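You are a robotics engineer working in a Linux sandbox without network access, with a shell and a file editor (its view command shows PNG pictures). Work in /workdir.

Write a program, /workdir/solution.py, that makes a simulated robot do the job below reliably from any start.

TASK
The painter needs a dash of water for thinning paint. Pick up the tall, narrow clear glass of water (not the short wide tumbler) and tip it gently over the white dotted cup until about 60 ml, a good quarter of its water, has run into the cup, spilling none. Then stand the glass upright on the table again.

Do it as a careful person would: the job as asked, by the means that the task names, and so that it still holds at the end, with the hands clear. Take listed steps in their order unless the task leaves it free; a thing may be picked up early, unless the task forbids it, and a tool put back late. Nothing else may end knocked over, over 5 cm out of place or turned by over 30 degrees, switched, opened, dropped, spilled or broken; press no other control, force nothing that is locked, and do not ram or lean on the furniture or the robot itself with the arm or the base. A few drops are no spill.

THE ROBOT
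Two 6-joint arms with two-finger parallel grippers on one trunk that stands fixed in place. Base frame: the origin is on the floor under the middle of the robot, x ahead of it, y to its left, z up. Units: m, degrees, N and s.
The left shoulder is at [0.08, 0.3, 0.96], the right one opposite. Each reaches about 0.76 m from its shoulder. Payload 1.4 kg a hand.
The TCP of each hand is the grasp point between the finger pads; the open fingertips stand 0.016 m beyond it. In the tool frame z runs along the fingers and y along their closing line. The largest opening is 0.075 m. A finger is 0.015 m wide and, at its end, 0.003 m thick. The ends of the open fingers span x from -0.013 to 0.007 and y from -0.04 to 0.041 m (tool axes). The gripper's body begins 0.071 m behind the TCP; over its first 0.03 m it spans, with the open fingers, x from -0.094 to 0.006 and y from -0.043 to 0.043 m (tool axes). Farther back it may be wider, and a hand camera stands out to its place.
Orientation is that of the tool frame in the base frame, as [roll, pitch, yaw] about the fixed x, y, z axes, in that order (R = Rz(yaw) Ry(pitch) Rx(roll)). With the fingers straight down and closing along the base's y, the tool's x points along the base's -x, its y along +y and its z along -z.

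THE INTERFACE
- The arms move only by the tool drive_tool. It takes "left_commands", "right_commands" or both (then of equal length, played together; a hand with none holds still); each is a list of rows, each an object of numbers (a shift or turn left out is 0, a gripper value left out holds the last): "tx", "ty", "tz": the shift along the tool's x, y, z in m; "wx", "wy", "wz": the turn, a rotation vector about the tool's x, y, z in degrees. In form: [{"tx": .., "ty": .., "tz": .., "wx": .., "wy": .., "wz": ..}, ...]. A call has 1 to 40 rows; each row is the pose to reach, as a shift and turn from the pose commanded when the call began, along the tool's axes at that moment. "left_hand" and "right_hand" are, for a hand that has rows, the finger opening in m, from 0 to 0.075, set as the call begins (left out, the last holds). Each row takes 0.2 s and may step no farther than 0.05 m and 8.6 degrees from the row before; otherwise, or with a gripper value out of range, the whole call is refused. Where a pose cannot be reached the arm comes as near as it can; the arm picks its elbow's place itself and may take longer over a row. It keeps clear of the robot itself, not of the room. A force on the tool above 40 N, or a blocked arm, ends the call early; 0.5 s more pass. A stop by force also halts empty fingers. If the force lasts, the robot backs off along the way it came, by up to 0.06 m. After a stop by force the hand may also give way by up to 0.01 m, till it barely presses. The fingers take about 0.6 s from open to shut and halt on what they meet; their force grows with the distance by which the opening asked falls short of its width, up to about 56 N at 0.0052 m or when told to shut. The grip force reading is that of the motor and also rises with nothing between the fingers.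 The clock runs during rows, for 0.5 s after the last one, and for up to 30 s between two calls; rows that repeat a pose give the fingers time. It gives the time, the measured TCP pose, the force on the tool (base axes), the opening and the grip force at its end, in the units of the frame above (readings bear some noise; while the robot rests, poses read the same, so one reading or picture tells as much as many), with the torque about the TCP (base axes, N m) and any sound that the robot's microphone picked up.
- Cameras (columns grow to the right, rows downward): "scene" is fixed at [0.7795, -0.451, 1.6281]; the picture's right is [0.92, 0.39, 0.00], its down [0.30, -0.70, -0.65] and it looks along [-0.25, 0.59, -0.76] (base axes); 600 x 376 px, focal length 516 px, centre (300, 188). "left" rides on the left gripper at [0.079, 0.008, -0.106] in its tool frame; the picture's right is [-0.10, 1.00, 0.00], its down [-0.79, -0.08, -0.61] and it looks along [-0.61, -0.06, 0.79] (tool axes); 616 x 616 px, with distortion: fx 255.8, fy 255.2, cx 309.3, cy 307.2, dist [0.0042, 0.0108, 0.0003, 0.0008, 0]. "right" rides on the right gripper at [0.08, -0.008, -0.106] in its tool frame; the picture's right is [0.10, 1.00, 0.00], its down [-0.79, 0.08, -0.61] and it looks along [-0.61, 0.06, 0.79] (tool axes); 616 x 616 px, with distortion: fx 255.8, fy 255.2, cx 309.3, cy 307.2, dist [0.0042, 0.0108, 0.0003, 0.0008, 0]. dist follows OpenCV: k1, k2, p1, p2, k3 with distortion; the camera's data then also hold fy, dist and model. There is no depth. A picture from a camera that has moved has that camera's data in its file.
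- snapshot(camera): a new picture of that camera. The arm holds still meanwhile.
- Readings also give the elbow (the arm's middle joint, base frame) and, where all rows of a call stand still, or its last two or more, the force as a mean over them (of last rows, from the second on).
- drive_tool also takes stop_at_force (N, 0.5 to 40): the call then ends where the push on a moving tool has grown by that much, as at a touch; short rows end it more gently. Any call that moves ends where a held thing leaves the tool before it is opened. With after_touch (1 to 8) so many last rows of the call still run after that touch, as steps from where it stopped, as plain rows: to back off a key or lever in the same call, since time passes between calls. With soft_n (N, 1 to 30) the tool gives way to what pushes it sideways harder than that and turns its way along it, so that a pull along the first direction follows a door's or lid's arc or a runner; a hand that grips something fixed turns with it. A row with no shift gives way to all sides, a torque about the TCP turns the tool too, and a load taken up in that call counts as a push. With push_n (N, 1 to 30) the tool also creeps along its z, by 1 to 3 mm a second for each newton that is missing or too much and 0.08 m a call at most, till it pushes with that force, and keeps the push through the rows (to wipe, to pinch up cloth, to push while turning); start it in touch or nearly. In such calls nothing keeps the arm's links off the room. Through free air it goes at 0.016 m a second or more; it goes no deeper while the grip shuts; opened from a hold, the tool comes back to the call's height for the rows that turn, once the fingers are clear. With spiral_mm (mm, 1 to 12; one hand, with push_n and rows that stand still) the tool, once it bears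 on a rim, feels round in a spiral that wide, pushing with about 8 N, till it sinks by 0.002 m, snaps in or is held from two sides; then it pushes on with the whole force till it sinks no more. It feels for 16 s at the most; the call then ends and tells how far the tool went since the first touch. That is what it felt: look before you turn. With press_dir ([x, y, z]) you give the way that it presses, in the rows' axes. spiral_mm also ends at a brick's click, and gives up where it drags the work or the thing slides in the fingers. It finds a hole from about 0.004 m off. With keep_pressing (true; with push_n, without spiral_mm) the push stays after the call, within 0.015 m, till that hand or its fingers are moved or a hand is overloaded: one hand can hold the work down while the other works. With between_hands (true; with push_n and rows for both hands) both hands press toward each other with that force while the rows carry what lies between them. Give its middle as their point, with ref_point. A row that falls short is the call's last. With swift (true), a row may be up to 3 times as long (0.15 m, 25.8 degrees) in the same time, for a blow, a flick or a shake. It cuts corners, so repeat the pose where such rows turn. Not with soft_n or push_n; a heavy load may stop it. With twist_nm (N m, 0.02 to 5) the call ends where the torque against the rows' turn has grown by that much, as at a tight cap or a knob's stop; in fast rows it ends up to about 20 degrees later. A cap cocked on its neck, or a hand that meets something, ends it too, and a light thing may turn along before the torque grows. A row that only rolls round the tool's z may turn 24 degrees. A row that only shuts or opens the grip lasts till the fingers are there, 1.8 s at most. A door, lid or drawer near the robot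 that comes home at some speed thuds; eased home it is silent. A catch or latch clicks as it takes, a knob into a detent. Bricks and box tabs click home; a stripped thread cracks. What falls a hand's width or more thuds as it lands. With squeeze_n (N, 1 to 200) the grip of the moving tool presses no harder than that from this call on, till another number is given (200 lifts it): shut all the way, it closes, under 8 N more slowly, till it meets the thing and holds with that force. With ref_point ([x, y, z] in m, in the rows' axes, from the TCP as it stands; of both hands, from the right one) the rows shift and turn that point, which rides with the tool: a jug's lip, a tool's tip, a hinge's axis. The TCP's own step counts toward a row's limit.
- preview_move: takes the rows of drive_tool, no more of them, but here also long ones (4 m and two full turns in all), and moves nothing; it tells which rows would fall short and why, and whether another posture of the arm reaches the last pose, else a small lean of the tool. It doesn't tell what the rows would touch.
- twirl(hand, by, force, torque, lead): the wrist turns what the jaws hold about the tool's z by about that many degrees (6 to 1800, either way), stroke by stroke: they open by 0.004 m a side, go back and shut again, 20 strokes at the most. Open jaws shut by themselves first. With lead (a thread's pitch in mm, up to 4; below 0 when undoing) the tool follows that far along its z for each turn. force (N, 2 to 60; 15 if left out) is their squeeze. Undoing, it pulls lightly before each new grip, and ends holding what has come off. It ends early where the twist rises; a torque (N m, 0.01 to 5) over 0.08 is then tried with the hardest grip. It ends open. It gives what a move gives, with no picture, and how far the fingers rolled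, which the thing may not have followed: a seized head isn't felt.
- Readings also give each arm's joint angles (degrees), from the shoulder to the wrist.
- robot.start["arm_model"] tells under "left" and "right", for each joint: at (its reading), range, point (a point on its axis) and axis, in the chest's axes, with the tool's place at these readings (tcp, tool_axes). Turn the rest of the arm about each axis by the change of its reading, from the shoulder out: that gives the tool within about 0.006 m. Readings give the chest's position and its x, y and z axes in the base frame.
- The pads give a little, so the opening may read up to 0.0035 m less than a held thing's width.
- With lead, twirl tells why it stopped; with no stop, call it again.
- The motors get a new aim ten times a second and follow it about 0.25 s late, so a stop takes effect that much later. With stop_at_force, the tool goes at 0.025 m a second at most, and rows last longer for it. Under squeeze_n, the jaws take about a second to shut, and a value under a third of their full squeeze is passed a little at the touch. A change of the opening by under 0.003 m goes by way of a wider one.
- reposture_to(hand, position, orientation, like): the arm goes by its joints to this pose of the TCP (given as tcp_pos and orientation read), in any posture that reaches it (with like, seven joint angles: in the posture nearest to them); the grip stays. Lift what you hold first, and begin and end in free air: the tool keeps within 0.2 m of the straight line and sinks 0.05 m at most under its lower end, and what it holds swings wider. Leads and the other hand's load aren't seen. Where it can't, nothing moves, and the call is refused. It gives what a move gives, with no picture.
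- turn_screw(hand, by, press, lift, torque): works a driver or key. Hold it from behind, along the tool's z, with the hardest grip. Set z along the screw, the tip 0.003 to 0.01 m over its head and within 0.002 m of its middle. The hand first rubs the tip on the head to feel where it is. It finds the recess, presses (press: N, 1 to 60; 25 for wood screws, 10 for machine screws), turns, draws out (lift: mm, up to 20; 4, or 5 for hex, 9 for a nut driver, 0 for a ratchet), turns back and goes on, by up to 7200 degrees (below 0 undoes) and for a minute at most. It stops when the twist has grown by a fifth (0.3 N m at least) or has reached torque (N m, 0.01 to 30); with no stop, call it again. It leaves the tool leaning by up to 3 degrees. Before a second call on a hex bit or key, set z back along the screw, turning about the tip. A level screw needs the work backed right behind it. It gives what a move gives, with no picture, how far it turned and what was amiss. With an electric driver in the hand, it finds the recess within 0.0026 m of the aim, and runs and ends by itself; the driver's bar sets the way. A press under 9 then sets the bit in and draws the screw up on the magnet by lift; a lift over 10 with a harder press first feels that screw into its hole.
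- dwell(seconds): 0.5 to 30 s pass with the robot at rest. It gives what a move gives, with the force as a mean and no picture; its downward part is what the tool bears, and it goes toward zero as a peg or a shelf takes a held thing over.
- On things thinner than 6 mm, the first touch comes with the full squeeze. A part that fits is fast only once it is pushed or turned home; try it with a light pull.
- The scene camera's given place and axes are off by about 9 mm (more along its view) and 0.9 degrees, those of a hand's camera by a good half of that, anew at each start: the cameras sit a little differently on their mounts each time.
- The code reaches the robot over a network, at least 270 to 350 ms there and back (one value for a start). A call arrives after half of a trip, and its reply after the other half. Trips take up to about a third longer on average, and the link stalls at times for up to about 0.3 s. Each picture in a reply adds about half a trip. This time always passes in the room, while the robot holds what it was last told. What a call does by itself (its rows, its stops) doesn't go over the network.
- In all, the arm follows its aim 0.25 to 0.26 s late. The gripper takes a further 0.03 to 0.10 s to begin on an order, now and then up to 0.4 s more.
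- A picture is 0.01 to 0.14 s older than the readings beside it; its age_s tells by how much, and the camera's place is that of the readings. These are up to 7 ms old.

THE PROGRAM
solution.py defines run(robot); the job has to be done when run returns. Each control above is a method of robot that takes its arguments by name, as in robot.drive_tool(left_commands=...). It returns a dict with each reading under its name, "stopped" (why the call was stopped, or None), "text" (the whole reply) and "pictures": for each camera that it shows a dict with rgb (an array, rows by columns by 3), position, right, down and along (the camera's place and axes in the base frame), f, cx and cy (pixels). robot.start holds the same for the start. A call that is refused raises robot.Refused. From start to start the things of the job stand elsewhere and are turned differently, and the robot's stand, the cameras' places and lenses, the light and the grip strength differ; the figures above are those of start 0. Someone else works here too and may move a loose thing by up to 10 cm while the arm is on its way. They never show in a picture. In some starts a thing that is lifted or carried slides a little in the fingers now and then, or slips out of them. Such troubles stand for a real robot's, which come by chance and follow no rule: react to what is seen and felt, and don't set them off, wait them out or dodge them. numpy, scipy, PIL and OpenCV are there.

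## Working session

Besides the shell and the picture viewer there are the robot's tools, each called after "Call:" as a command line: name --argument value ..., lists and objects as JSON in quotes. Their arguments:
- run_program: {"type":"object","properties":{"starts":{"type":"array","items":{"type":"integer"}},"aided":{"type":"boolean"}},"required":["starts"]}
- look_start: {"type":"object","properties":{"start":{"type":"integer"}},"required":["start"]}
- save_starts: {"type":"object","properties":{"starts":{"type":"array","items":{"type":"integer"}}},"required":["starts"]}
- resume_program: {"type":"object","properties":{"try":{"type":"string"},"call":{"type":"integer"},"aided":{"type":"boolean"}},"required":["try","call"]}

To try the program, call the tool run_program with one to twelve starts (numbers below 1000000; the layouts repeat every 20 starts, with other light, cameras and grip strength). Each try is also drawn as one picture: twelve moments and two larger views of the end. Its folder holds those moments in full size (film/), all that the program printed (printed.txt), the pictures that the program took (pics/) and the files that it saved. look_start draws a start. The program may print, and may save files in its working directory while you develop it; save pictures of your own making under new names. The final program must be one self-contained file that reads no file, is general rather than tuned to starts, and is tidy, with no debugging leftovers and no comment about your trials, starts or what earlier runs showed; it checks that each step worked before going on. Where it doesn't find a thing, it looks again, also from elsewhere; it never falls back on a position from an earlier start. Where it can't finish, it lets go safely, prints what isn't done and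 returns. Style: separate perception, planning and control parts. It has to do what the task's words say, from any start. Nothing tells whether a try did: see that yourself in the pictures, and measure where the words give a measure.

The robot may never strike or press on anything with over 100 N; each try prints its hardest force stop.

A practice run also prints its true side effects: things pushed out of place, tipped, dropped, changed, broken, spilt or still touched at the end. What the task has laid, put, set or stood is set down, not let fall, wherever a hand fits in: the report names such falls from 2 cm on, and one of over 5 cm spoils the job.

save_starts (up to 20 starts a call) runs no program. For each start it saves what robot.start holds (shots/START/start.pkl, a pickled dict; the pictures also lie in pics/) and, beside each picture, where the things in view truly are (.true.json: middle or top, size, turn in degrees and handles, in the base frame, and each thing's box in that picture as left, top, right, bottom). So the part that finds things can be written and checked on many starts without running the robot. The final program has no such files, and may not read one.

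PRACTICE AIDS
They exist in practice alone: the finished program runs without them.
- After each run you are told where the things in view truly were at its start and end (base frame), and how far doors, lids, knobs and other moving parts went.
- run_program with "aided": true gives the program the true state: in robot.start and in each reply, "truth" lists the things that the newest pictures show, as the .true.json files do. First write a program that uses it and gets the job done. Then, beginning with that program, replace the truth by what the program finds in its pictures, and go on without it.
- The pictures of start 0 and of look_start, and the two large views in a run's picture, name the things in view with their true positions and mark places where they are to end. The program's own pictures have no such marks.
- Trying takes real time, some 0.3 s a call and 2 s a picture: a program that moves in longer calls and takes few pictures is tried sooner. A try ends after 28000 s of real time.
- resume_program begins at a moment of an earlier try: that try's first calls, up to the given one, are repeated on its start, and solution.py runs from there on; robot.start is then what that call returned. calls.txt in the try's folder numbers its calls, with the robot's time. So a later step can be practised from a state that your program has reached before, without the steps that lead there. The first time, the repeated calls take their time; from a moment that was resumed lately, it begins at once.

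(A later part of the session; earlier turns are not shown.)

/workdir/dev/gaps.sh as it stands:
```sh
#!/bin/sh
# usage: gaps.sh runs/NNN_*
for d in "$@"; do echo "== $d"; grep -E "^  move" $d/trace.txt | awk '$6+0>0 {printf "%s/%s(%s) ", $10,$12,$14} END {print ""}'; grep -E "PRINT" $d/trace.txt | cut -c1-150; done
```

Call:
run_program --starts '[1006,1000,1001,1009,1014]' --aided true

```text
start 1006: the program ran to its end; ended at 174 s after 46 calls; force stops 0; side effects: none; picture: runs/037_start1006/film.png
truly, at the start (base frame, m): tall glass middle [0.649, 0.079, 0.835], turned -121.0 degrees; dotted coffee cup middle [0.629, 0.2, 0.798], turned 86.0 degrees; painting table top [0.87, 0.25, 0.76], turned -90.0 degrees; title card middle [0.725, -0.325, 0.762], its own corners [[0.685, -0.263, 0.76], [0.689, -0.39, 0.76], [0.765, -0.387, 0.76], [0.761, -0.26, 0.76]], 100% lying open; eraser middle [0.75, -0.22, 0.766], turned -164.0 degrees; daisy sketch card middle [0.74, -0.135, 0.762], its own corners [[0.691, -0.094, 0.76], [0.684, -0.167, 0.76], [0.789, -0.176, 0.76], [0.795, -0.103, 0.76]], 100% lying open; plum paint marker middle [0.794, 0.313, 0.767], turned -125.0 degrees; white paint marker middle [0.808, 0.299, 0.768], turned -155.0 degrees; plum marker cap middle [0.813, 0.357, 0.769], turned -126.0 degrees; white marker cap middle [0.825, 0.344, 0.769], turned -155.0 degrees; stained backing sheet middle [0.826, 0.28, 0.76], its own corners [[0.716, 0.385, 0.76], [0.694, 0.205, 0.761], [0.937, 0.175, 0.761], [0.959, 0.356, 0.76]], 100% lying open
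truly, at the end (base frame, m): tall glass middle [0.651, 0.079, 0.835], turned -120.0 degrees; dotted coffee cup middle [0.629, 0.2, 0.798], turned 86.0 degrees; daisy sketch card middle [0.74, -0.135, 0.762], its own corners [[0.691, -0.094, 0.76], [0.684, -0.167, 0.76], [0.789, -0.176, 0.76], [0.795, -0.103, 0.76]], 100% lying open; paper test strip middle [0.812, 0.069, 0.761], its own corners [[0.799, 0.148, 0.76], [0.804, -0.01, 0.76], [0.826, -0.009, 0.76], [0.82, 0.148, 0.76]], 100% lying open; pink marker cap middle [0.828, 0.211, 0.768], turned 147.0 degrees; pink paint marker middle [0.856, 0.161, 0.766], turned -110.0 degrees; eraser middle [0.75, -0.22, 0.766], turned -164.0 degrees; plum paint marker middle [0.794, 0.313, 0.767], turned -125.0 degrees; white paint marker middle [0.808, 0.299, 0.768], turned -155.0 degrees; yellow paint marker middle [0.893, 0.106, 0.767], turned -123.0 degrees; orange paint marker middle [0.898, 0.056, 0.767], turned -123.0 degrees; stained backing sheet middle [0.826, 0.28, 0.76], its own corners [[0.716, 0.385, 0.76], [0.694, 0.205, 0.761], [0.937, 0.175, 0.761], [0.959, 0.356, 0.76]], 100% lying open; gold marker cap middle [0.902, -0.046, 0.768], turned -124.0 degrees; red paint marker middle [0.925, 0.125, 0.767], turned -126.0 degrees; orange marker cap middle [0.924, 0.097, 0.767], turned -123.0 degrees
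About 76 ml have left the glass.

start 1000: the program ran to its end; ended at 206 s after 56 calls; force stops 0; side effects: none; picture: runs/037_start1000/film.png
truly, at the start (base frame, m): tall glass middle [0.728, -0.018, 0.835], turned -131.0 degrees; dotted coffee cup middle [0.614, 0.138, 0.798], turned -88.0 degrees; painting table top [0.87, 0.2, 0.76], turned -90.0 degrees; title card middle [0.725, -0.375, 0.762], its own corners [[0.685, -0.313, 0.76], [0.689, -0.44, 0.76], [0.765, -0.437, 0.76], [0.761, -0.31, 0.76]], 100% lying open; eraser middle [0.75, -0.27, 0.766], turned -164.0 degrees; daisy sketch card middle [0.74, -0.185, 0.762], its own corners [[0.691, -0.144, 0.76], [0.684, -0.217, 0.76], [0.789, -0.226, 0.76], [0.795, -0.153, 0.76]], 100% lying open; plum paint marker middle [0.794, 0.263, 0.767], turned -125.0 degrees; ink pad middle [0.76, -0.525, 0.768], turned -90.0 degrees; white paint marker middle [0.808, 0.249, 0.768], turned -155.0 degrees; blank watercolour card middle [0.75, 0.535, 0.761], its own corners [[0.695, 0.568, 0.76], [0.7, 0.495, 0.76], [0.805, 0.502, 0.76], [0.8, 0.576, 0.76]], 100% lying open
truly, at the end (base frame, m): tall glass middle [0.683, -0.033, 0.835], turned -100.0 degrees; dotted coffee cup middle [0.614, 0.138, 0.798], turned -88.0 degrees; paper test strip middle [0.812, 0.019, 0.761], its own corners [[0.799, 0.098, 0.76], [0.804, -0.06, 0.76], [0.826, -0.059, 0.76], [0.82, 0.098, 0.76]], 100% lying open; daisy sketch card middle [0.74, -0.185, 0.762], its own corners [[0.691, -0.144, 0.76], [0.684, -0.217, 0.76], [0.789, -0.226, 0.76], [0.795, -0.153, 0.76]], 100% lying open; pink paint marker middle [0.856, 0.111, 0.766], turned -110.0 degrees; plum paint marker middle [0.794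, 0.263, 0.767], turned -125.0 degrees; white paint marker middle [0.808, 0.249, 0.768], turned -155.0 degrees; yellow paint marker middle [0.893, 0.056, 0.767], turned -123.0 degrees; orange paint marker middle [0.898, 0.006, 0.767], turned -123.0 degrees; eraser middle [0.75, -0.27, 0.766], turned -164.0 degrees; stained backing sheet middle [0.826, 0.23, 0.76], its own corners [[0.716, 0.335, 0.76], [0.694, 0.155, 0.761], [0.937, 0.125, 0.761], [0.959, 0.306, 0.76]], 100% lying open; gold marker cap middle [0.902, -0.096, 0.768], turned -124.0 degrees; red paint marker middle [0.925, 0.075, 0.767], turned -126.0 degrees; orange marker cap middle [0.924, 0.047, 0.767], turned -123.0 degrees; yellow marker cap middle [0.92, 0.096, 0.767], turned -123.0 degrees; gold metallic marker middle [0.928, -0.056, 0.767], turned -124.0 degrees
Trouble: the glass has slid in the fingers.
About 61 ml have left the glass.

start 1001: the program ran to its end; ended at 130 s after 35 calls; force stops 0; side effects: none; picture: runs/037_start1001/film.png
truly, at the start (base frame, m): tall glass middle [0.594, 0.041, 0.835], turned -87.0 degrees; dotted coffee cup middle [0.602, 0.161, 0.798], turned 79.0 degrees; title card middle [0.675, -0.325, 0.762], its own corners [[0.635, -0.263, 0.76], [0.639, -0.39, 0.76], [0.715, -0.387, 0.76], [0.711, -0.26, 0.76]], 100% lying open; eraser middle [0.7, -0.22, 0.766], turned -164.0 degrees; daisy sketch card middle [0.69, -0.135, 0.762], its own corners [[0.641, -0.094, 0.76], [0.634, -0.167, 0.76], [0.739, -0.176, 0.76], [0.745, -0.103, 0.76]], 100% lying open; plum paint marker middle [0.744, 0.313, 0.767], turned -125.0 degrees; ink pad middle [0.71, -0.475, 0.768], turned -90.0 degrees; white paint marker middle [0.758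, 0.299, 0.768], turned -155.0 degrees; plum marker cap middle [0.763, 0.357, 0.769], turned -126.0 degrees; stained backing sheet middle [0.776, 0.28, 0.76], its own corners [[0.666, 0.385, 0.76], [0.644, 0.205, 0.761], [0.887, 0.175, 0.761], [0.909, 0.356, 0.76]], 100% lying open; pink marker cap middle [0.778, 0.211, 0.768], turned 147.0 degrees; drawing pencil middle [0.79, -0.28, 0.764], turned -78.0 degrees; blank watercolour card middle [0.7, 0.585, 0.761], its own corners [[0.645, 0.618, 0.76], [0.65, 0.545, 0.76], [0.755, 0.552, 0.76], [0.75, 0.626, 0.76]], 100% lying open; flower painting middle [0.818, 0.284, 0.762], its own corners [[0.739, 0.342, 0.761], [0.739, 0.226, 0.761], [0.898, 0.226, 0.763], [0.897, 0.342, 0.766]], 100% lying open; pink paint marker middle [0.806, 0.161, 0.766], turned -110.0 degrees; paper test strip middle [0.762, 0.069, 0.761], its own corners [[0.749, 0.148, 0.76], [0.754, -0.01, 0.76], [0.776, -0.009, 0.76], [0.77, 0.148, 0.76]], 100% lying open
truly, at the end (base frame, m): tall glass middle [0.592, 0.042, 0.835], turned -87.0 degrees; dotted coffee cup middle [0.602, 0.161, 0.798], turned 79.0 degrees; painting table top [0.82, 0.25, 0.76], turned -90.0 degrees; daisy sketch card middle [0.69, -0.135, 0.762], its own corners [[0.641, -0.094, 0.76], [0.634, -0.167, 0.76], [0.739, -0.176, 0.76], [0.745, -0.103, 0.76]], 100% lying open; eraser middle [0.7, -0.22, 0.766], turned -164.0 degrees; title card middle [0.675, -0.325, 0.762], its own corners [[0.635, -0.263, 0.76], [0.639, -0.39, 0.76], [0.715, -0.387, 0.76], [0.711, -0.26, 0.76]], 100% lying open; paper test strip middle [0.762, 0.069, 0.761], its own corners [[0.749, 0.148, 0.76], [0.754, -0.01, 0.76], [0.776, -0.009, 0.76], [0.77, 0.148, 0.76]], 100% lying open;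 drawing pencil middle [0.79, -0.28, 0.764], turned -78.0 degrees; gold marker cap middle [0.852, -0.046, 0.768], turned -124.0 degrees; orange paint marker middle [0.848, 0.056, 0.767], turned -123.0 degrees; yellow paint marker middle [0.843, 0.106, 0.767], turned -123.0 degrees; gold metallic marker middle [0.878, -0.006, 0.767], turned -124.0 degrees; pink paint marker middle [0.806, 0.161, 0.766], turned -110.0 degrees; pink marker cap middle [0.778, 0.211, 0.768], turned 147.0 degrees; orange marker cap middle [0.874, 0.097, 0.767], turned -123.0 degrees; red paint marker middle [0.875, 0.125, 0.767], turned -126.0 degrees
About 59 ml have left the glass.

start 1009: the program ran to its end; ended at 137 s after 35 calls; force stops 0; side effects: none; picture: runs/037_start1009/film.png
truly, at the start (base frame, m): tall glass middle [0.556, -0.084, 0.835], turned -104.0 degrees; dotted coffee cup middle [0.542, 0.162, 0.798], turned 162.0 degrees; painting table top [0.77, 0.2, 0.76], turned -90.0 degrees; title card middle [0.625, -0.375, 0.762], its own corners [[0.585, -0.313, 0.76], [0.589, -0.44, 0.76], [0.665, -0.437, 0.76], [0.661, -0.31, 0.76]], 100% lying open; eraser middle [0.65, -0.27, 0.766], turned -164.0 degrees; daisy sketch card middle [0.64, -0.185, 0.762], its own corners [[0.591, -0.144, 0.76], [0.584, -0.217, 0.76], [0.689, -0.226, 0.76], [0.695, -0.153, 0.76]], 100% lying open; plum paint marker middle [0.694, 0.263, 0.767], turned -125.0 degrees; white paint marker middle [0.708, 0.249, 0.768], turned -155.0 degrees; plum marker cap middle [0.713, 0.307, 0.769], turned -126.0 degrees; ink pad middle [0.66, -0.525, 0.768], turned -90.0 degrees; white marker cap middle [0.725, 0.294, 0.769], turned -155.0 degrees; stained backing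 sheet middle [0.726, 0.23, 0.76], its own corners [[0.616, 0.335, 0.76], [0.594, 0.155, 0.761], [0.837, 0.125, 0.761], [0.859, 0.306, 0.76]], 100% lying open; drawing pencil middle [0.74, -0.33, 0.764], turned -78.0 degrees; blank watercolour card middle [0.65, 0.535, 0.761], its own corners [[0.595, 0.568, 0.76], [0.6, 0.495, 0.76], [0.705, 0.502, 0.76], [0.7, 0.576, 0.76]], 100% lying open; pink marker cap middle [0.728, 0.161, 0.768], turned 147.0 degrees; flower painting middle [0.768, 0.234, 0.762], its own corners [[0.689, 0.292, 0.761], [0.689, 0.176, 0.761], [0.848, 0.176, 0.763], [0.847, 0.292, 0.766]], 100% lying open
truly, at the end (base frame, m): tall glass middle [0.555, -0.083, 0.835], turned -111.0 degrees; dotted coffee cup middle [0.542, 0.162, 0.798], turned 162.0 degrees; paper test strip middle [0.712, 0.019, 0.761], its own corners [[0.699, 0.098, 0.76], [0.704, -0.06, 0.76], [0.726, -0.059, 0.76], [0.72, 0.098, 0.76]], 100% lying open; daisy sketch card middle [0.64, -0.185, 0.762], its own corners [[0.591, -0.144, 0.76], [0.584, -0.217, 0.76], [0.689, -0.226, 0.76], [0.695, -0.153, 0.76]], 100% lying open; pink paint marker middle [0.756, 0.111, 0.766], turned -110.0 degrees; eraser middle [0.65, -0.27, 0.766], turned -164.0 degrees; yellow paint marker middle [0.793, 0.056, 0.767], turned -123.0 degrees; orange paint marker middle [0.798, 0.006, 0.767], turned -123.0 degrees; title card middle [0.625, -0.375, 0.762], its own corners [[0.585, -0.313, 0.76], [0.589, -0.44, 0.76], [0.665, -0.437, 0.76], [0.661, -0.31, 0.76]], 100% lying open; stained backing sheet middle [0.726, 0.23, 0.76], its own corners [[0.616, 0.335, 0.76], [0.594, 0.155, 0.761], [0.837, 0.125, 0.761], [0.859, 0.306, 0.76]], 100% lying open; gold marker cap middle [0.802,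 -0.096, 0.768], turned -124.0 degrees; ink pad middle [0.66, -0.525, 0.768], turned -90.0 degrees; red paint marker middle [0.825, 0.075, 0.767], turned -126.0 degrees; orange marker cap middle [0.824, 0.047, 0.767], turned -123.0 degrees; yellow marker cap middle [0.82, 0.096, 0.767], turned -123.0 degrees; gold metallic marker middle [0.828, -0.056, 0.767], turned -124.0 degrees
About 59 ml have left the glass.

start 1014: the program ran to its end; ended at 443 s after 128 calls; force stops 0; side effects: none; picture: runs/037_start1014/film.png
truly, at the start (base frame, m): tall glass middle [0.703, -0.099, 0.835], turned -161.0 degrees; dotted coffee cup middle [0.6, 0.037, 0.798], turned 173.0 degrees; painting table top [0.82, 0.15, 0.76], turned -90.0 degrees; daisy sketch card middle [0.69, -0.235, 0.762], its own corners [[0.641, -0.194, 0.76], [0.634, -0.267, 0.76], [0.739, -0.276, 0.76], [0.745, -0.203, 0.76]], 100% lying open; eraser middle [0.7, -0.32, 0.766], turned -164.0 degrees; title card middle [0.675, -0.425, 0.762], its own corners [[0.635, -0.363, 0.76], [0.639, -0.49, 0.76], [0.715, -0.487, 0.76], [0.711, -0.36, 0.76]], 100% lying open; plum paint marker middle [0.744, 0.213, 0.767], turned -125.0 degrees; plum marker cap middle [0.763, 0.257, 0.769], turned -126.0 degrees; white paint marker middle [0.758, 0.199, 0.768], turned -155.0 degrees; white marker cap middle [0.775, 0.244, 0.769], turned -155.0 degrees; dark blue marker cap middle [0.792, 0.328, 0.767], turned -37.0 degrees; stained backing sheet middle [0.776, 0.18, 0.76], its own corners [[0.666, 0.285, 0.76], [0.644, 0.105, 0.761], [0.887, 0.075, 0.761], [0.909, 0.256, 0.76]], 100% lying open; drawing pencil middle [0.79, -0.38, 0.764], turned -78.0 degrees; ink pad middle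 [0.71, -0.575, 0.768], turned -90.0 degrees; pink marker cap middle [0.778, 0.111, 0.768], turned 147.0 degrees
truly, at the end (base frame, m): tall glass middle [0.663, -0.106, 0.835], turned -89.0 degrees; dotted coffee cup middle [0.6, 0.037, 0.798], turned 173.0 degrees; painting table top [0.82, 0.15, 0.76], turned -90.0 degrees; daisy sketch card middle [0.69, -0.235, 0.762], its own corners [[0.641, -0.194, 0.76], [0.634, -0.267, 0.76], [0.739, -0.276, 0.76], [0.745, -0.203, 0.76]], 100% lying open; eraser middle [0.7, -0.32, 0.766], turned -164.0 degrees; paper test strip middle [0.762, -0.031, 0.761], its own corners [[0.749, 0.048, 0.76], [0.754, -0.11, 0.76], [0.776, -0.109, 0.76], [0.77, 0.048, 0.76]], 100% lying open; title card middle [0.675, -0.425, 0.762], its own corners [[0.635, -0.363, 0.76], [0.639, -0.49, 0.76], [0.715, -0.487, 0.76], [0.711, -0.36, 0.76]], 100% lying open; gold marker cap middle [0.852, -0.146, 0.768], turned -124.0 degrees; drawing pencil middle [0.79, -0.38, 0.764], turned -78.0 degrees; orange paint marker middle [0.848, -0.044, 0.767], turned -123.0 degrees; yellow paint marker middle [0.843, 0.006, 0.767], turned -123.0 degrees; pink paint marker middle [0.806, 0.061, 0.766], turned -110.0 degrees; gold metallic marker middle [0.878, -0.106, 0.767], turned -124.0 degrees; pink marker cap middle [0.778, 0.111, 0.768], turned 147.0 degrees; orange marker cap middle [0.874, -0.003, 0.767], turned -123.0 degrees; red paint marker middle [0.875, 0.025, 0.767], turned -126.0 degrees
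Trouble: the glass has slid in the fingers.
Trouble: the glass has slid in the fingers.
Trouble: the glass has slid in the fingers.
Trouble: the glass has slid in the fingers.
About 61 ml have left the glass.
```

```bash
cd /workdir/dev; ./gaps.sh ../runs/037_*; cd ../runs; for s in 1006; do echo == $s; sed -n '/pick_up/,$p' 037_start$s/trace.txt | cut -c1-170; done
```

```text
== ../runs/037_start1000
3.0/9.4(6,3,25) 6.9/9.1(-2,0,1) 6.3/8.6(-2,-1,-2) 7.0/9.1(-1,4,-3) 6.5/8.7(-1,0,-1) 6.2/7.9(-2,-2,-7) 5.5/7.6(-2,2,-3) 6.1/8.1(1,2,-5) 
PRINT Trouble: the glass has slid in the fingers.
PRINT About 61 ml have left the glass.
== ../runs/037_start1001
6.5/8.8(-1,0,-3) 7.1/9.3(-1,-3,-1) 7.5/9.5(-3,1,-2) 7.0/9.1(-1,0,-5) 6.9/8.2(-2,-2,-9) 5.9/8.2(-1,-1,-2) 5.3/7.7(-2,1,-1) 
PRINT About 59 ml have left the glass.
== ../runs/037_start1006
6.4/8.7(-1,1,-3) 5.8/7.4(-3,1,-3) 6.7/9.2(1,-1,-2) 7.2/9.4(0,1,-1) 6.4/8.2(-3,0,-4) 4.9/6.5(-3,0,-4) 5.1/7.2(-1,1,-3) 6.1/8.2(-1,3,-4) 6.6/7.9(-2,3,-7) 6.1/7.8(-1,-1,-7) 4.6/7.0(-1,-2,-2) 5.3/6.9(-1,0,-6) 
PRINT About 76 ml have left the glass.
== ../runs/037_start1009
6.3/8.8(-1,-2,-4) 6.0/8.1(1,4,-2) 7.6/9.2(-3,0,-6) 7.4/8.9(-1,1,-6) 6.7/8.1(0,1,-9) 5.3/7.0(-4,3,-5) 5.8/8.0(-1,-2,0) 
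PRINT About 59 ml have left the glass.
== ../runs/037_start1014
1.1/9.4(9,3,33) 7.2/8.9(-1,0,-7) 0.6/9.6(13,6,41) 2.1/9.7(8,4,29) 1.0/9.7(12,1,29) 6.7/9.2(-1,1,1) 6.7/8.8(-2,-1,-4) 6.9/9.3(0,0,0) 6.6/8.8(-1,-1,-1) 6.1/8.1(-2,0,-6) 5.3/7.9(0,-2,0) 5.5/8.2(-1,1,0) 
PRINT Trouble: the glass has slid in the fingers.
PRINT Trouble: the glass has slid in the fingers.
PRINT Trouble: the glass has slid in the fingers.
PRINT Trouble: the glass has slid in the fingers.
PRINT About 61 ml have left the glass.
== 1006
pick_up
  pic 6 left off 0,1,2,19,-3,-11 tall 649,79,835 0 dott 629,200,798 0
    fit_glass 0.55 s0.55 d 0,0,0 lean [0.3 0.4] tilt 0.4 foot 640,76,764
    water_level 0.64 96.7
  move 9 t 48.4 W 5.0 gap 35 ang 6.4 sag 8.7 err -1,1,-3 dq -1,2,0,3,0,0 w 0.0608   
  pic 7 left off 0,1,2,19,-3,-11 tall 648,80,860 1 dott 629,200,798 0
    fit_glass 0.53 s0.53 d 0,0,0 lean [0. 0.] tilt 0.5 foot 639,78,791
    water_level 0.62 97.0
take_aim
  pic 8 scene  tall 648,80,859 1 dott 629,200,798 0
    find_cup 0.63 590,204,760 h329
carry_to
  move 4 t 57.0 W 5.0 gap 27 ang 5.8 sag 7.4 err -3,1,-3 dq 1,0,4,4,0,-3 w 0.0608   
  pic 9 left off 0,1,2,19,-3,-11 tall 598,72,857 3 dott 629,200,798 0
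    fit_glass 0.55 s0.56 d 0,0,-2 lean [-3.  -0.6] tilt 2.9 foot 590,70,789
    water_level 0.54 96.7
  pic 10 scene  tall 597,72,856 3 dott 629,200,798 0
    find_cup 0.61 590,204,760 h329
tilt_to 35.0
  move 13 t 70.9 W 5.0 gap 35 ang 6.7 sag 9.2 err 1,-1,-2 dq -1,5,-4,1,-3,-1 w 0.0608  TILT want 35.0 est 35.0 true 35 
  pic 11 left off 0,1,2,19,-3,-11 tall 598,74,877 35 dott 629,200,798 0
    fit_glass 0.55 s0.55 d -1,0,0 lean [-0.2  0. ] tilt 34.9 foot 586,31,822
    fit_cup 0.69 d 8,1,-1
tilt_to 52.0
  move 6 t 80.3 W 5.0 gap 38 ang 7.2 sag 9.4 err 0,1,-1 dq -1,0,1,1,0,1 w 0.0608  TILT want 52.0 est 52.0 true 52 
  pic 12 left off 0,1,2,19,-3,-11 tall 606,97,886 52 dott 629,200,798 0
    fit_glass 0.51 s0.51 d 0,0,0 lean [ 0.2 -0. ] tilt 52.0 foot 593,39,845
    fit_cup 0.55 d 0,-2,-1
tip
POUR 85 -65 0.056 q [18, 34, 101, -10, 97, 63]
  move 27 t 91.7 W 4.4 gap 34 ang 6.4 sag 8.2 err -3,0,-4 dq 2,1,2,5,2,0 w 0.0608  TILT want 52.0 est 40.8 true 39 
tilt_to 0.0
  move 14 t 96.5 W 4.4 gap 24 ang 4.9 sag 6.5 err -3,0,-4 dq 2,1,3,4,2,-1 w 0.0608   
  pic 13 left off 0,1,2,19,-3,-11 tall 606,70,857 3 dott 629,200,798 0
    fit_glass 0.55 s0.56 d 1,0,0 lean [-3.  -0.2] tilt 2.9 foot 598,68,789
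    water_level 0.73 79.0
take_aim
  pic 14 scene  tall 606,70,857 3 dott 629,200,798 0
    find_cup 0.62 591,203,760 h329
carry_to
  move 4 t 106.1 W 4.4 gap 27 ang 5.1 sag 7.2 err -1,1,-3 dq -1,1,2,2,-4,-1 w 0.0608   
  pic 15 left off 0,1,2,19,-3,-11 tall 593,70,859 1 dott 629,200,798 0
    fit_glass 0.55 s0.55 d 0,0,0 lean [-0.5 -0.1] tilt 0.3 foot 584,68,790
    water_level 0.52 79.9
  pic 16 scene  tall 592,70,856 2 dott 629,200,798 0
    find_cup 0.61 591,203,760 h329
tilt_to 35.0
  move 12 t 118.2 W 4.4 gap 34 ang 6.1 sag 8.2 err -1,3,-4 dq -3,2,4,-2,-4,0 w 0.0608  TILT want 35.0 est 35.1 true 35 
  pic 17 left off 0,1,2,19,-3,-11 tall 593,78,875 35 dott 629,200,798 0
    fit_glass 0.55 s0.55 d 0,0,0 lean [0.4 0. ] tilt 35.2 foot 578,35,819
    fit_cup 0.60 d -1,-1,1
tilt_to 52.0
  move 6 t 126.1 W 4.4 gap 37 ang 6.6 sag 7.9 err -2,3,-7 dq -3,4,4,4,-2,1 w 0.0608  TILT want 52.0 est 52.1 true 51 
  pic 18 left off 0,1,2,19,-3,-11 tall 596,96,878 51 dott 629,200,798 0
    fit_glass 0.49 s0.51 d 1,0,-1 lean [-4.6  0. ] tilt 50.9 foot 583,38,836
    fit_cup 0.56 d 0,0,-1
tip
POUR 80 -75 0.056 q [14, 34, 107, -22, 82, 55]
  move 28 t 138.3 W 4.4 gap 34 ang 6.1 sag 7.8 err -1,-1,-7 dq 4,6,0,1,8,-3 w 0.0608  TILT want 52.0 est 41.6 true 41 
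tilt_to 0.0
  move 15 t 143.3 W 4.4 gap 25 ang 4.6 sag 7.0 err -1,-2,-2 dq 3,4,-2,1,4,-1 w 0.061   
  pic 19 left off 0,1,2,19,-3,-11 tall 595,67,853 4 dott 629,200,798 0
    fit_glass 0.58 s0.60 d 2,0,-5 lean [-3.8 -0.3] tilt 3.6 foot 590,65,785
    water_level 0.36 68.6
put_down
lower
tilt_to 0.0
carry_to
  move 4 t 150.7 W 4.4 gap 30 ang 5.3 sag 6.9 err -1,0,-6 dq -1,6,-4,8,-5,0 w 0.061   
  pic 20 left off 0,1,2,19,-3,-11 tall 646,81,855 1 dott 629,200,798 0
    fit_glass 0.61 s0.61 d 1,0,-1 lean [-0.7  0.1] tilt 0.9 foot 637,78,786
    water_level 0.42 68.9
  move 12 t 157.4 W 0.0 gap 15 ang 1.2 sag 0.0 err 1,0,2 dq 0,0,-1,-2,3,2 w 0.061   
  pic 21 left off 0,1,2,19,-3,-11 tall 650,80,835 1 dott 629,200,798 0
    fit_glass 0.59 s0.59 d 0,0,0 lean [0.4 0. ] tilt 0.2 foot 641,76,765
    water_level 0.38 68.9
let_go
  move 9 t 167.1 W 0.0 gap 8 ang 1.2 sag 0.0 err 0,0,-2 dq 0,2,3,-7,2,-4 w 0.0751   
  pic 22 left off 0,1,2,19,-3,-11 tall 651,79,835 0 dott 629,200,798 0
    fit_glass 0.47 s0.47 d -1,-1,1 lean [0.7 0.2] tilt 0.7 foot 641,74,765
back_away
  move 5 t 173.8 W 0.0 gap 4 ang 0.2 sag 0.0 err -2,0,0 dq 1,0,-3,11,1,5 w 0.0751   
PRINT About 76 ml have left the glass.
```

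```bash
cd /workdir/runs; for s in 1014; do echo == $s; sed -n '/pick_up/,$p' 037_start$s/trace.txt | grep -vE "scene|find_|mount|W 0.0" | cut -c1-150 | head -130; done
```

```text
== 1014
pick_up
  pic 6 right off 0,-1,-2,-23,-3,12 tall 703,-99,835 0 dott 600,37,798 0
    fit_glass 0.58 s0.58 d 1,0,1 lean [ 0.4 -0.1] tilt 0.4 foot 715,-97,759
    water_level 0.45 97.3
  move 16 t 56.3 W 5.0 gap 3 ang 1.1 sag 9.4 err 9,3,33 dq 0,-17,-4,-34,-9,6 w 0.0619   
  pic 7 right off 0,-1,-2,-23,-3,12 tall 707,-96,836 1 dott 600,37,798 0
    fit_glass 0.20 s0.22 d -5,1,-9 lean [ 0.3 -0.9] tilt 4.5 foot 724,-95,812
    fit_glass 0.26 s0.29 d -9,3,-35 lean [ 4.7 -2. ] tilt 0.9 foot 720,-99,761
    fit_glass 0.28 s0.29 d -7,0,3 lean [0.4 0.8] tilt 0.9 foot 720,-99,761
PRINT Trouble: the glass has slid in the fingers.
put_down
  pic 8 right off 0,-1,-2,-23,-3,12 tall 707,-96,835 1 dott 600,37,798 0
    fit_glass 0.28 s0.28 d 0,0,0 lean [-0. -0.] tilt 0.8 foot 719,-98,761
    fit_glass 0.27 s0.28 d 0,0,25 lean [-0.1  0. ] tilt 0.8 foot 719,-98,761
    fit_glass 0.27 s0.28 d -7,0,3 lean [0.3 0.7] tilt 0.8 foot 719,-98,761
let_go
  pic 9 right off 0,-1,-2,-23,-3,12 tall 708,-97,835 0 dott 600,37,798 0
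    fit_glass 0.46 s0.47 d 0,2,2 lean [0.1 0.1] tilt 0.1 foot 717,-98,760
back_away
survey
approach
    plan_job 0.47 right h0.082 yaw 20 cost 2.4
  pic 12 right off 0,-1,-2,-24,-4,12 tall 708,-97,835 0 dott 600,37,798 0
    fit_glass 0.56 s0.56 d 19,-22,-3 lean [-0.4  0. ] tilt 0.4 foot 716,-91,757
  pic 13 right off 0,-1,-2,-22,-7,11 tall 708,-97,835 0 dott 600,37,798 0
    fit_glass 0.44 s0.44 d 3,-5,0 lean [-0.1  0.2] tilt 0.2 foot 719,-94,755
  pic 14 right off 0,-1,-2,-21,-8,11 tall 708,-97,835 0 dott 600,37,798 0
    fit_glass 0.47 s0.48 d 1,-2,1 lean [ 0.2 -0.1] tilt 0.3 foot 719,-94,756
  pic 15 right off 0,-1,-2,-21,-4,12 tall 708,-97,835 0 dott 600,37,798 0
    fit_glass 0.54 s0.54 d -1,-1,2 lean [ 0.5 -0.1] tilt 0.5 foot 719,-97,758
pick_up
  pic 16 right off 0,-1,-2,-23,-3,12 tall 708,-96,835 0 dott 600,37,798 0
    fit_glass 0.58 s0.58 d 2,0,1 lean [ 0.1 -0. ] tilt 0.2 foot 721,-97,759
    water_level 0.51 96.3
  move 16 t 138.9 W 5.0 gap 43 ang 7.2 sag 8.9 err -1,0,-7 dq 1,6,-3,5,0,2 w 0.0608   
  pic 17 right off 0,-1,-2,-23,-3,12 tall 705,-96,855 2 dott 600,37,798 0
    fit_glass 0.54 s0.54 d 0,0,0 lean [ 0.7 -0.1] tilt 1.6 foot 716,-98,782
    water_level 0.41 96.7
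take_aim
carry_to
  move 4 t 149.4 W 5.0 gap 10 ang 0.6 sag 9.6 err 13,6,41 dq 3,-20,-14,-28,1,-3 w 0.0621   
  pic 19 right off 0,-1,-2,-23,-3,12 tall 654,-108,835 0 dott 600,37,798 0
    fit_glass 0.18 s0.20 d -4,2,-6 lean [ 0.6 -1.2] tilt 5.3 foot 673,-103,824
    fit_glass 0.20 s0.22 d 4,1,16 lean [ 6.5 -2.2] tilt 2.3 foot 673,-103,821
    fit_glass 0.25 s0.25 d -8,1,1 lean [ 0.6 -0.5] tilt 0.8 foot 664,-107,760
PRINT Trouble: the glass has slid in the fingers.
put_down
  pic 20 right off 0,-1,-2,-23,-3,12 tall 654,-108,835 0 dott 600,37,798 0
    fit_glass 0.24 s0.25 d -8,1,1 lean [ 0.7 -0.4] tilt 0.7 foot 664,-107,760
    fit_glass 0.24 s0.25 d -8,1,26 lean [ 0.7 -0.5] tilt 0.7 foot 664,-107,760
    fit_glass 0.25 s0.25 d -8,1,1 lean [ 0.5 -0.6] tilt 0.8 foot 664,-107,759
let_go
  pic 21 right off 0,-1,-2,-23,-3,12 tall 654,-108,835 0 dott 600,37,798 0
    fit_glass 0.40 s0.40 d -9,1,0 lean [1.4 0.4] tilt 1.4 foot 663,-109,758
back_away
survey
  pic 24 left off 0,0,0,0,0,0 tall 654,-108,835 0 dott 600,37,798 0
approach
    plan_job 0.47 right h0.082 yaw 18 cost 2.3
  pic 26 right off 0,-1,-2,-25,-19,8 tall 654,-108,835 0 dott 600,37,798 0
    fit_glass 0.52 s0.52 d 10,6,-2 lean [-0.3 -0.5] tilt 0.6 foot 659,-93,758
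  pic 27 right off 0,-1,-2,-25,-13,10 tall 654,-108,835 0 dott 600,37,798 0
    fit_glass 0.52 s0.52 d 3,-5,-1 lean [ 0.1 -0.1] tilt 0.2 foot 664,-101,757
  pic 28 right off 0,-1,-2,-26,-12,11 tall 654,-108,835 0 dott 600,37,798 0
    fit_glass 0.54 s0.55 d 2,-2,1 lean [ 0.3 -0.2] tilt 0.4 foot 666,-102,758
  pic 29 right off 0,-1,-2,-25,-4,12 tall 654,-108,835 0 dott 600,37,798 0
    fit_glass 0.56 s0.56 d 0,-2,2 lean [ 0.4 -0.2] tilt 0.4 foot 667,-107,759
pick_up
  pic 30 right off 0,-1,-2,-28,-3,12 tall 654,-107,835 0 dott 600,37,798 0
    fit_glass 0.57 s0.57 d 2,0,0 lean [ 0.1 -0. ] tilt 0.1 foot 668,-106,760
    water_level 0.53 96.9
  move 13 t 242.9 W 5.0 gap 7 ang 2.1 sag 9.7 err 8,4,29 dq 1,-15,-6,-24,-6,2 w 0.0621   
  pic 31 right off 0,-1,-2,-28,-3,12 tall 657,-105,835 0 dott 600,37,798 0
    fit_glass 0.26 s0.27 d -2,0,-2 lean [ 0.5 -1.2] tilt 3.5 foot 677,-103,817
    fit_glass 0.26 s0.27 d -2,0,23 lean [ 1.2 -1.4] tilt 2.8 foot 676,-103,817
    fit_glass 0.28 s0.28 d -5,1,2 lean [0.5 0.1] tilt 0.5 foot 670,-106,763
PRINT Trouble: the glass has slid in the fingers.
put_down
  pic 32 right off 0,-1,-2,-28,-3,12 tall 657,-105,835 0 dott 600,37,798 0
    fit_glass 0.28 s0.28 d 0,0,0 lean [-0.  0.] tilt 0.5 foot 670,-106,762
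    fit_glass 0.28 s0.28 d 0,0,25 lean [-0.  0.] tilt 0.5 foot 670,-106,763
    fit_glass 0.28 s0.28 d -5,1,2 lean [0.5 0.2] tilt 0.5 foot 670,-106,763
let_go
  pic 33 right off 0,-1,-2,-28,-3,12 tall 657,-106,835 0 dott 600,37,798 0
    fit_glass 0.45 s0.45 d 0,2,0 lean [0.2 0.7] tilt 0.8 foot 670,-105,760
back_away
survey
approach
    plan_job 0.46 right h0.082 yaw 30 cost 2.5
  pic 36 right off 0,-1,-2,-28,-1,15 tall 657,-106,835 0 dott 600,37,798 0
    fit_glass 0.47 s0.48 d 15,-28,1 lean [-0.8 -0.3] tilt 0.9 foot 667,-99,761
  pic 37 right off 0,-1,-2,-26,7,17 tall 657,-106,835 0 dott 600,37,798 0
    fit_glass 0.52 s0.52 d 2,-4,-2 lean [ 0.1 -0.1] tilt 0.2 foot 670,-108,757
  pic 38 right off 0,-1,-2,-25,4,15 tall 657,-106,835 0 dott 600,37,798 0
    fit_glass 0.55 s0.55 d 1,2,1 lean [ 0.2 -0.1] tilt 0.2 foot 669,-104,758
  pic 39 right off 0,-1,-2,-24,2,12 tall 657,-106,835 0 dott 600,37,798 0
    fit_glass 0.55 s0.55 d 1,-1,1 lean [ 0.2 -0.1] tilt 0.2 foot 669,-104,759
pick_up
  pic 40 right off 0,-1,-2,-25,-5,10 tall 657,-105,835 0 dott 600,37,798 0
    fit_glass 0.58 s0.58 d 1,0,0 lean [-0.1 -0.2] tilt 0.1 foot 669,-102,760
    water_level 0.49 97.2
  move 11 t 320.6 W 5.0 gap 5 ang 1.0 sag 9.7 err 12,1,29 dq -2,-10,-5,-41,-6,-2 w 0.0624   
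  pic 41 right off 0,-1,-2,-25,-5,10 tall 663,-103,835 0 dott 600,37,798 0
    fit_glass 0.25 s0.27 d -2,0,-5 lean [ 0.5 -1.9] tilt 4.6 foot 683,-100,814
    fit_glass 0.25 s0.26 d -5,0,21 lean [-0.6 -1.5] tilt 5.7 foot 682,-101,815
    fit_glass 0.28 s0.29 d -5,0,1 lean [-0.2  0.2] tilt 0.3 foot 676,-103,760
PRINT Trouble: the glass has slid in the fingers.
put_down
  pic 42 right off 0,-1,-2,-25,-5,10 tall 663,-103,835 0 dott 600,37,798 0
    fit_glass 0.29 s0.29 d 0,0,0 lean [-0.  0.] tilt 0.3 foot 676,-103,760
    fit_glass 0.29 s0.29 d 0,0,25 lean [-0.  0.] tilt 0.3 foot 676,-103,760
    fit_glass 0.29 s0.29 d -5,0,1 lean [-0.2  0.2] tilt 0.3 foot 676,-103,760
let_go
  pic 43 right off 0,-1,-2,-25,-5,10 tall 663,-103,835 0 dott 600,37,798 0
    fit_glass 0.48 s0.48 d 0,3,0 lean [0.  0.6] tilt 0.6 foot 675,-102,760
back_away
survey
approach
    plan_job 0.46 right h0.082 yaw 30 cost 2.5
  pic 46 right off 0,-1,-2,-25,-3,13 tall 663,-103,835 0 dott 600,37,798 0
    fit_glass 0.51 s0.52 d 14,-26,-1 lean [-0.7 -0.1] tilt 0.7 foot 672,-96,759
  pic 47 right off 0,-1,-2,-23,-1,13 tall 663,-103,835 0 dott 600,37,798 0
    fit_glass 0.54 s0.54 d 2,-6,-1 lean [ 0.2 -0.2] tilt 0.3 foot 674,-102,756
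  pic 48 right off 0,-1,-2,-22,-2,12 tall 663,-103,835 0 dott 600,37,798 0
    fit_glass 0.56 s0.56 d 0,2,1 lean [ 0.4 -0.1] tilt 0.4 foot 673,-100,757
  pic 49 right off 0,-1,-2,-23,-3,10 tall 663,-103,835 0 dott 600,37,798 0
    fit_glass 0.55 s0.56 d 0,-1,1 lean [ 0.4 -0.1] tilt 0.4 foot 674,-101,759
  pic 50 right off 0,-1,-2,-25,-4,10 tall 663,-103,835 0 dott 600,37,798 0
    fit_glass 0.56 s0.56 d -1,-4,0 lean [ 0.1 -0.2] tilt 0.2 foot 676,-103,760
pick_up
```

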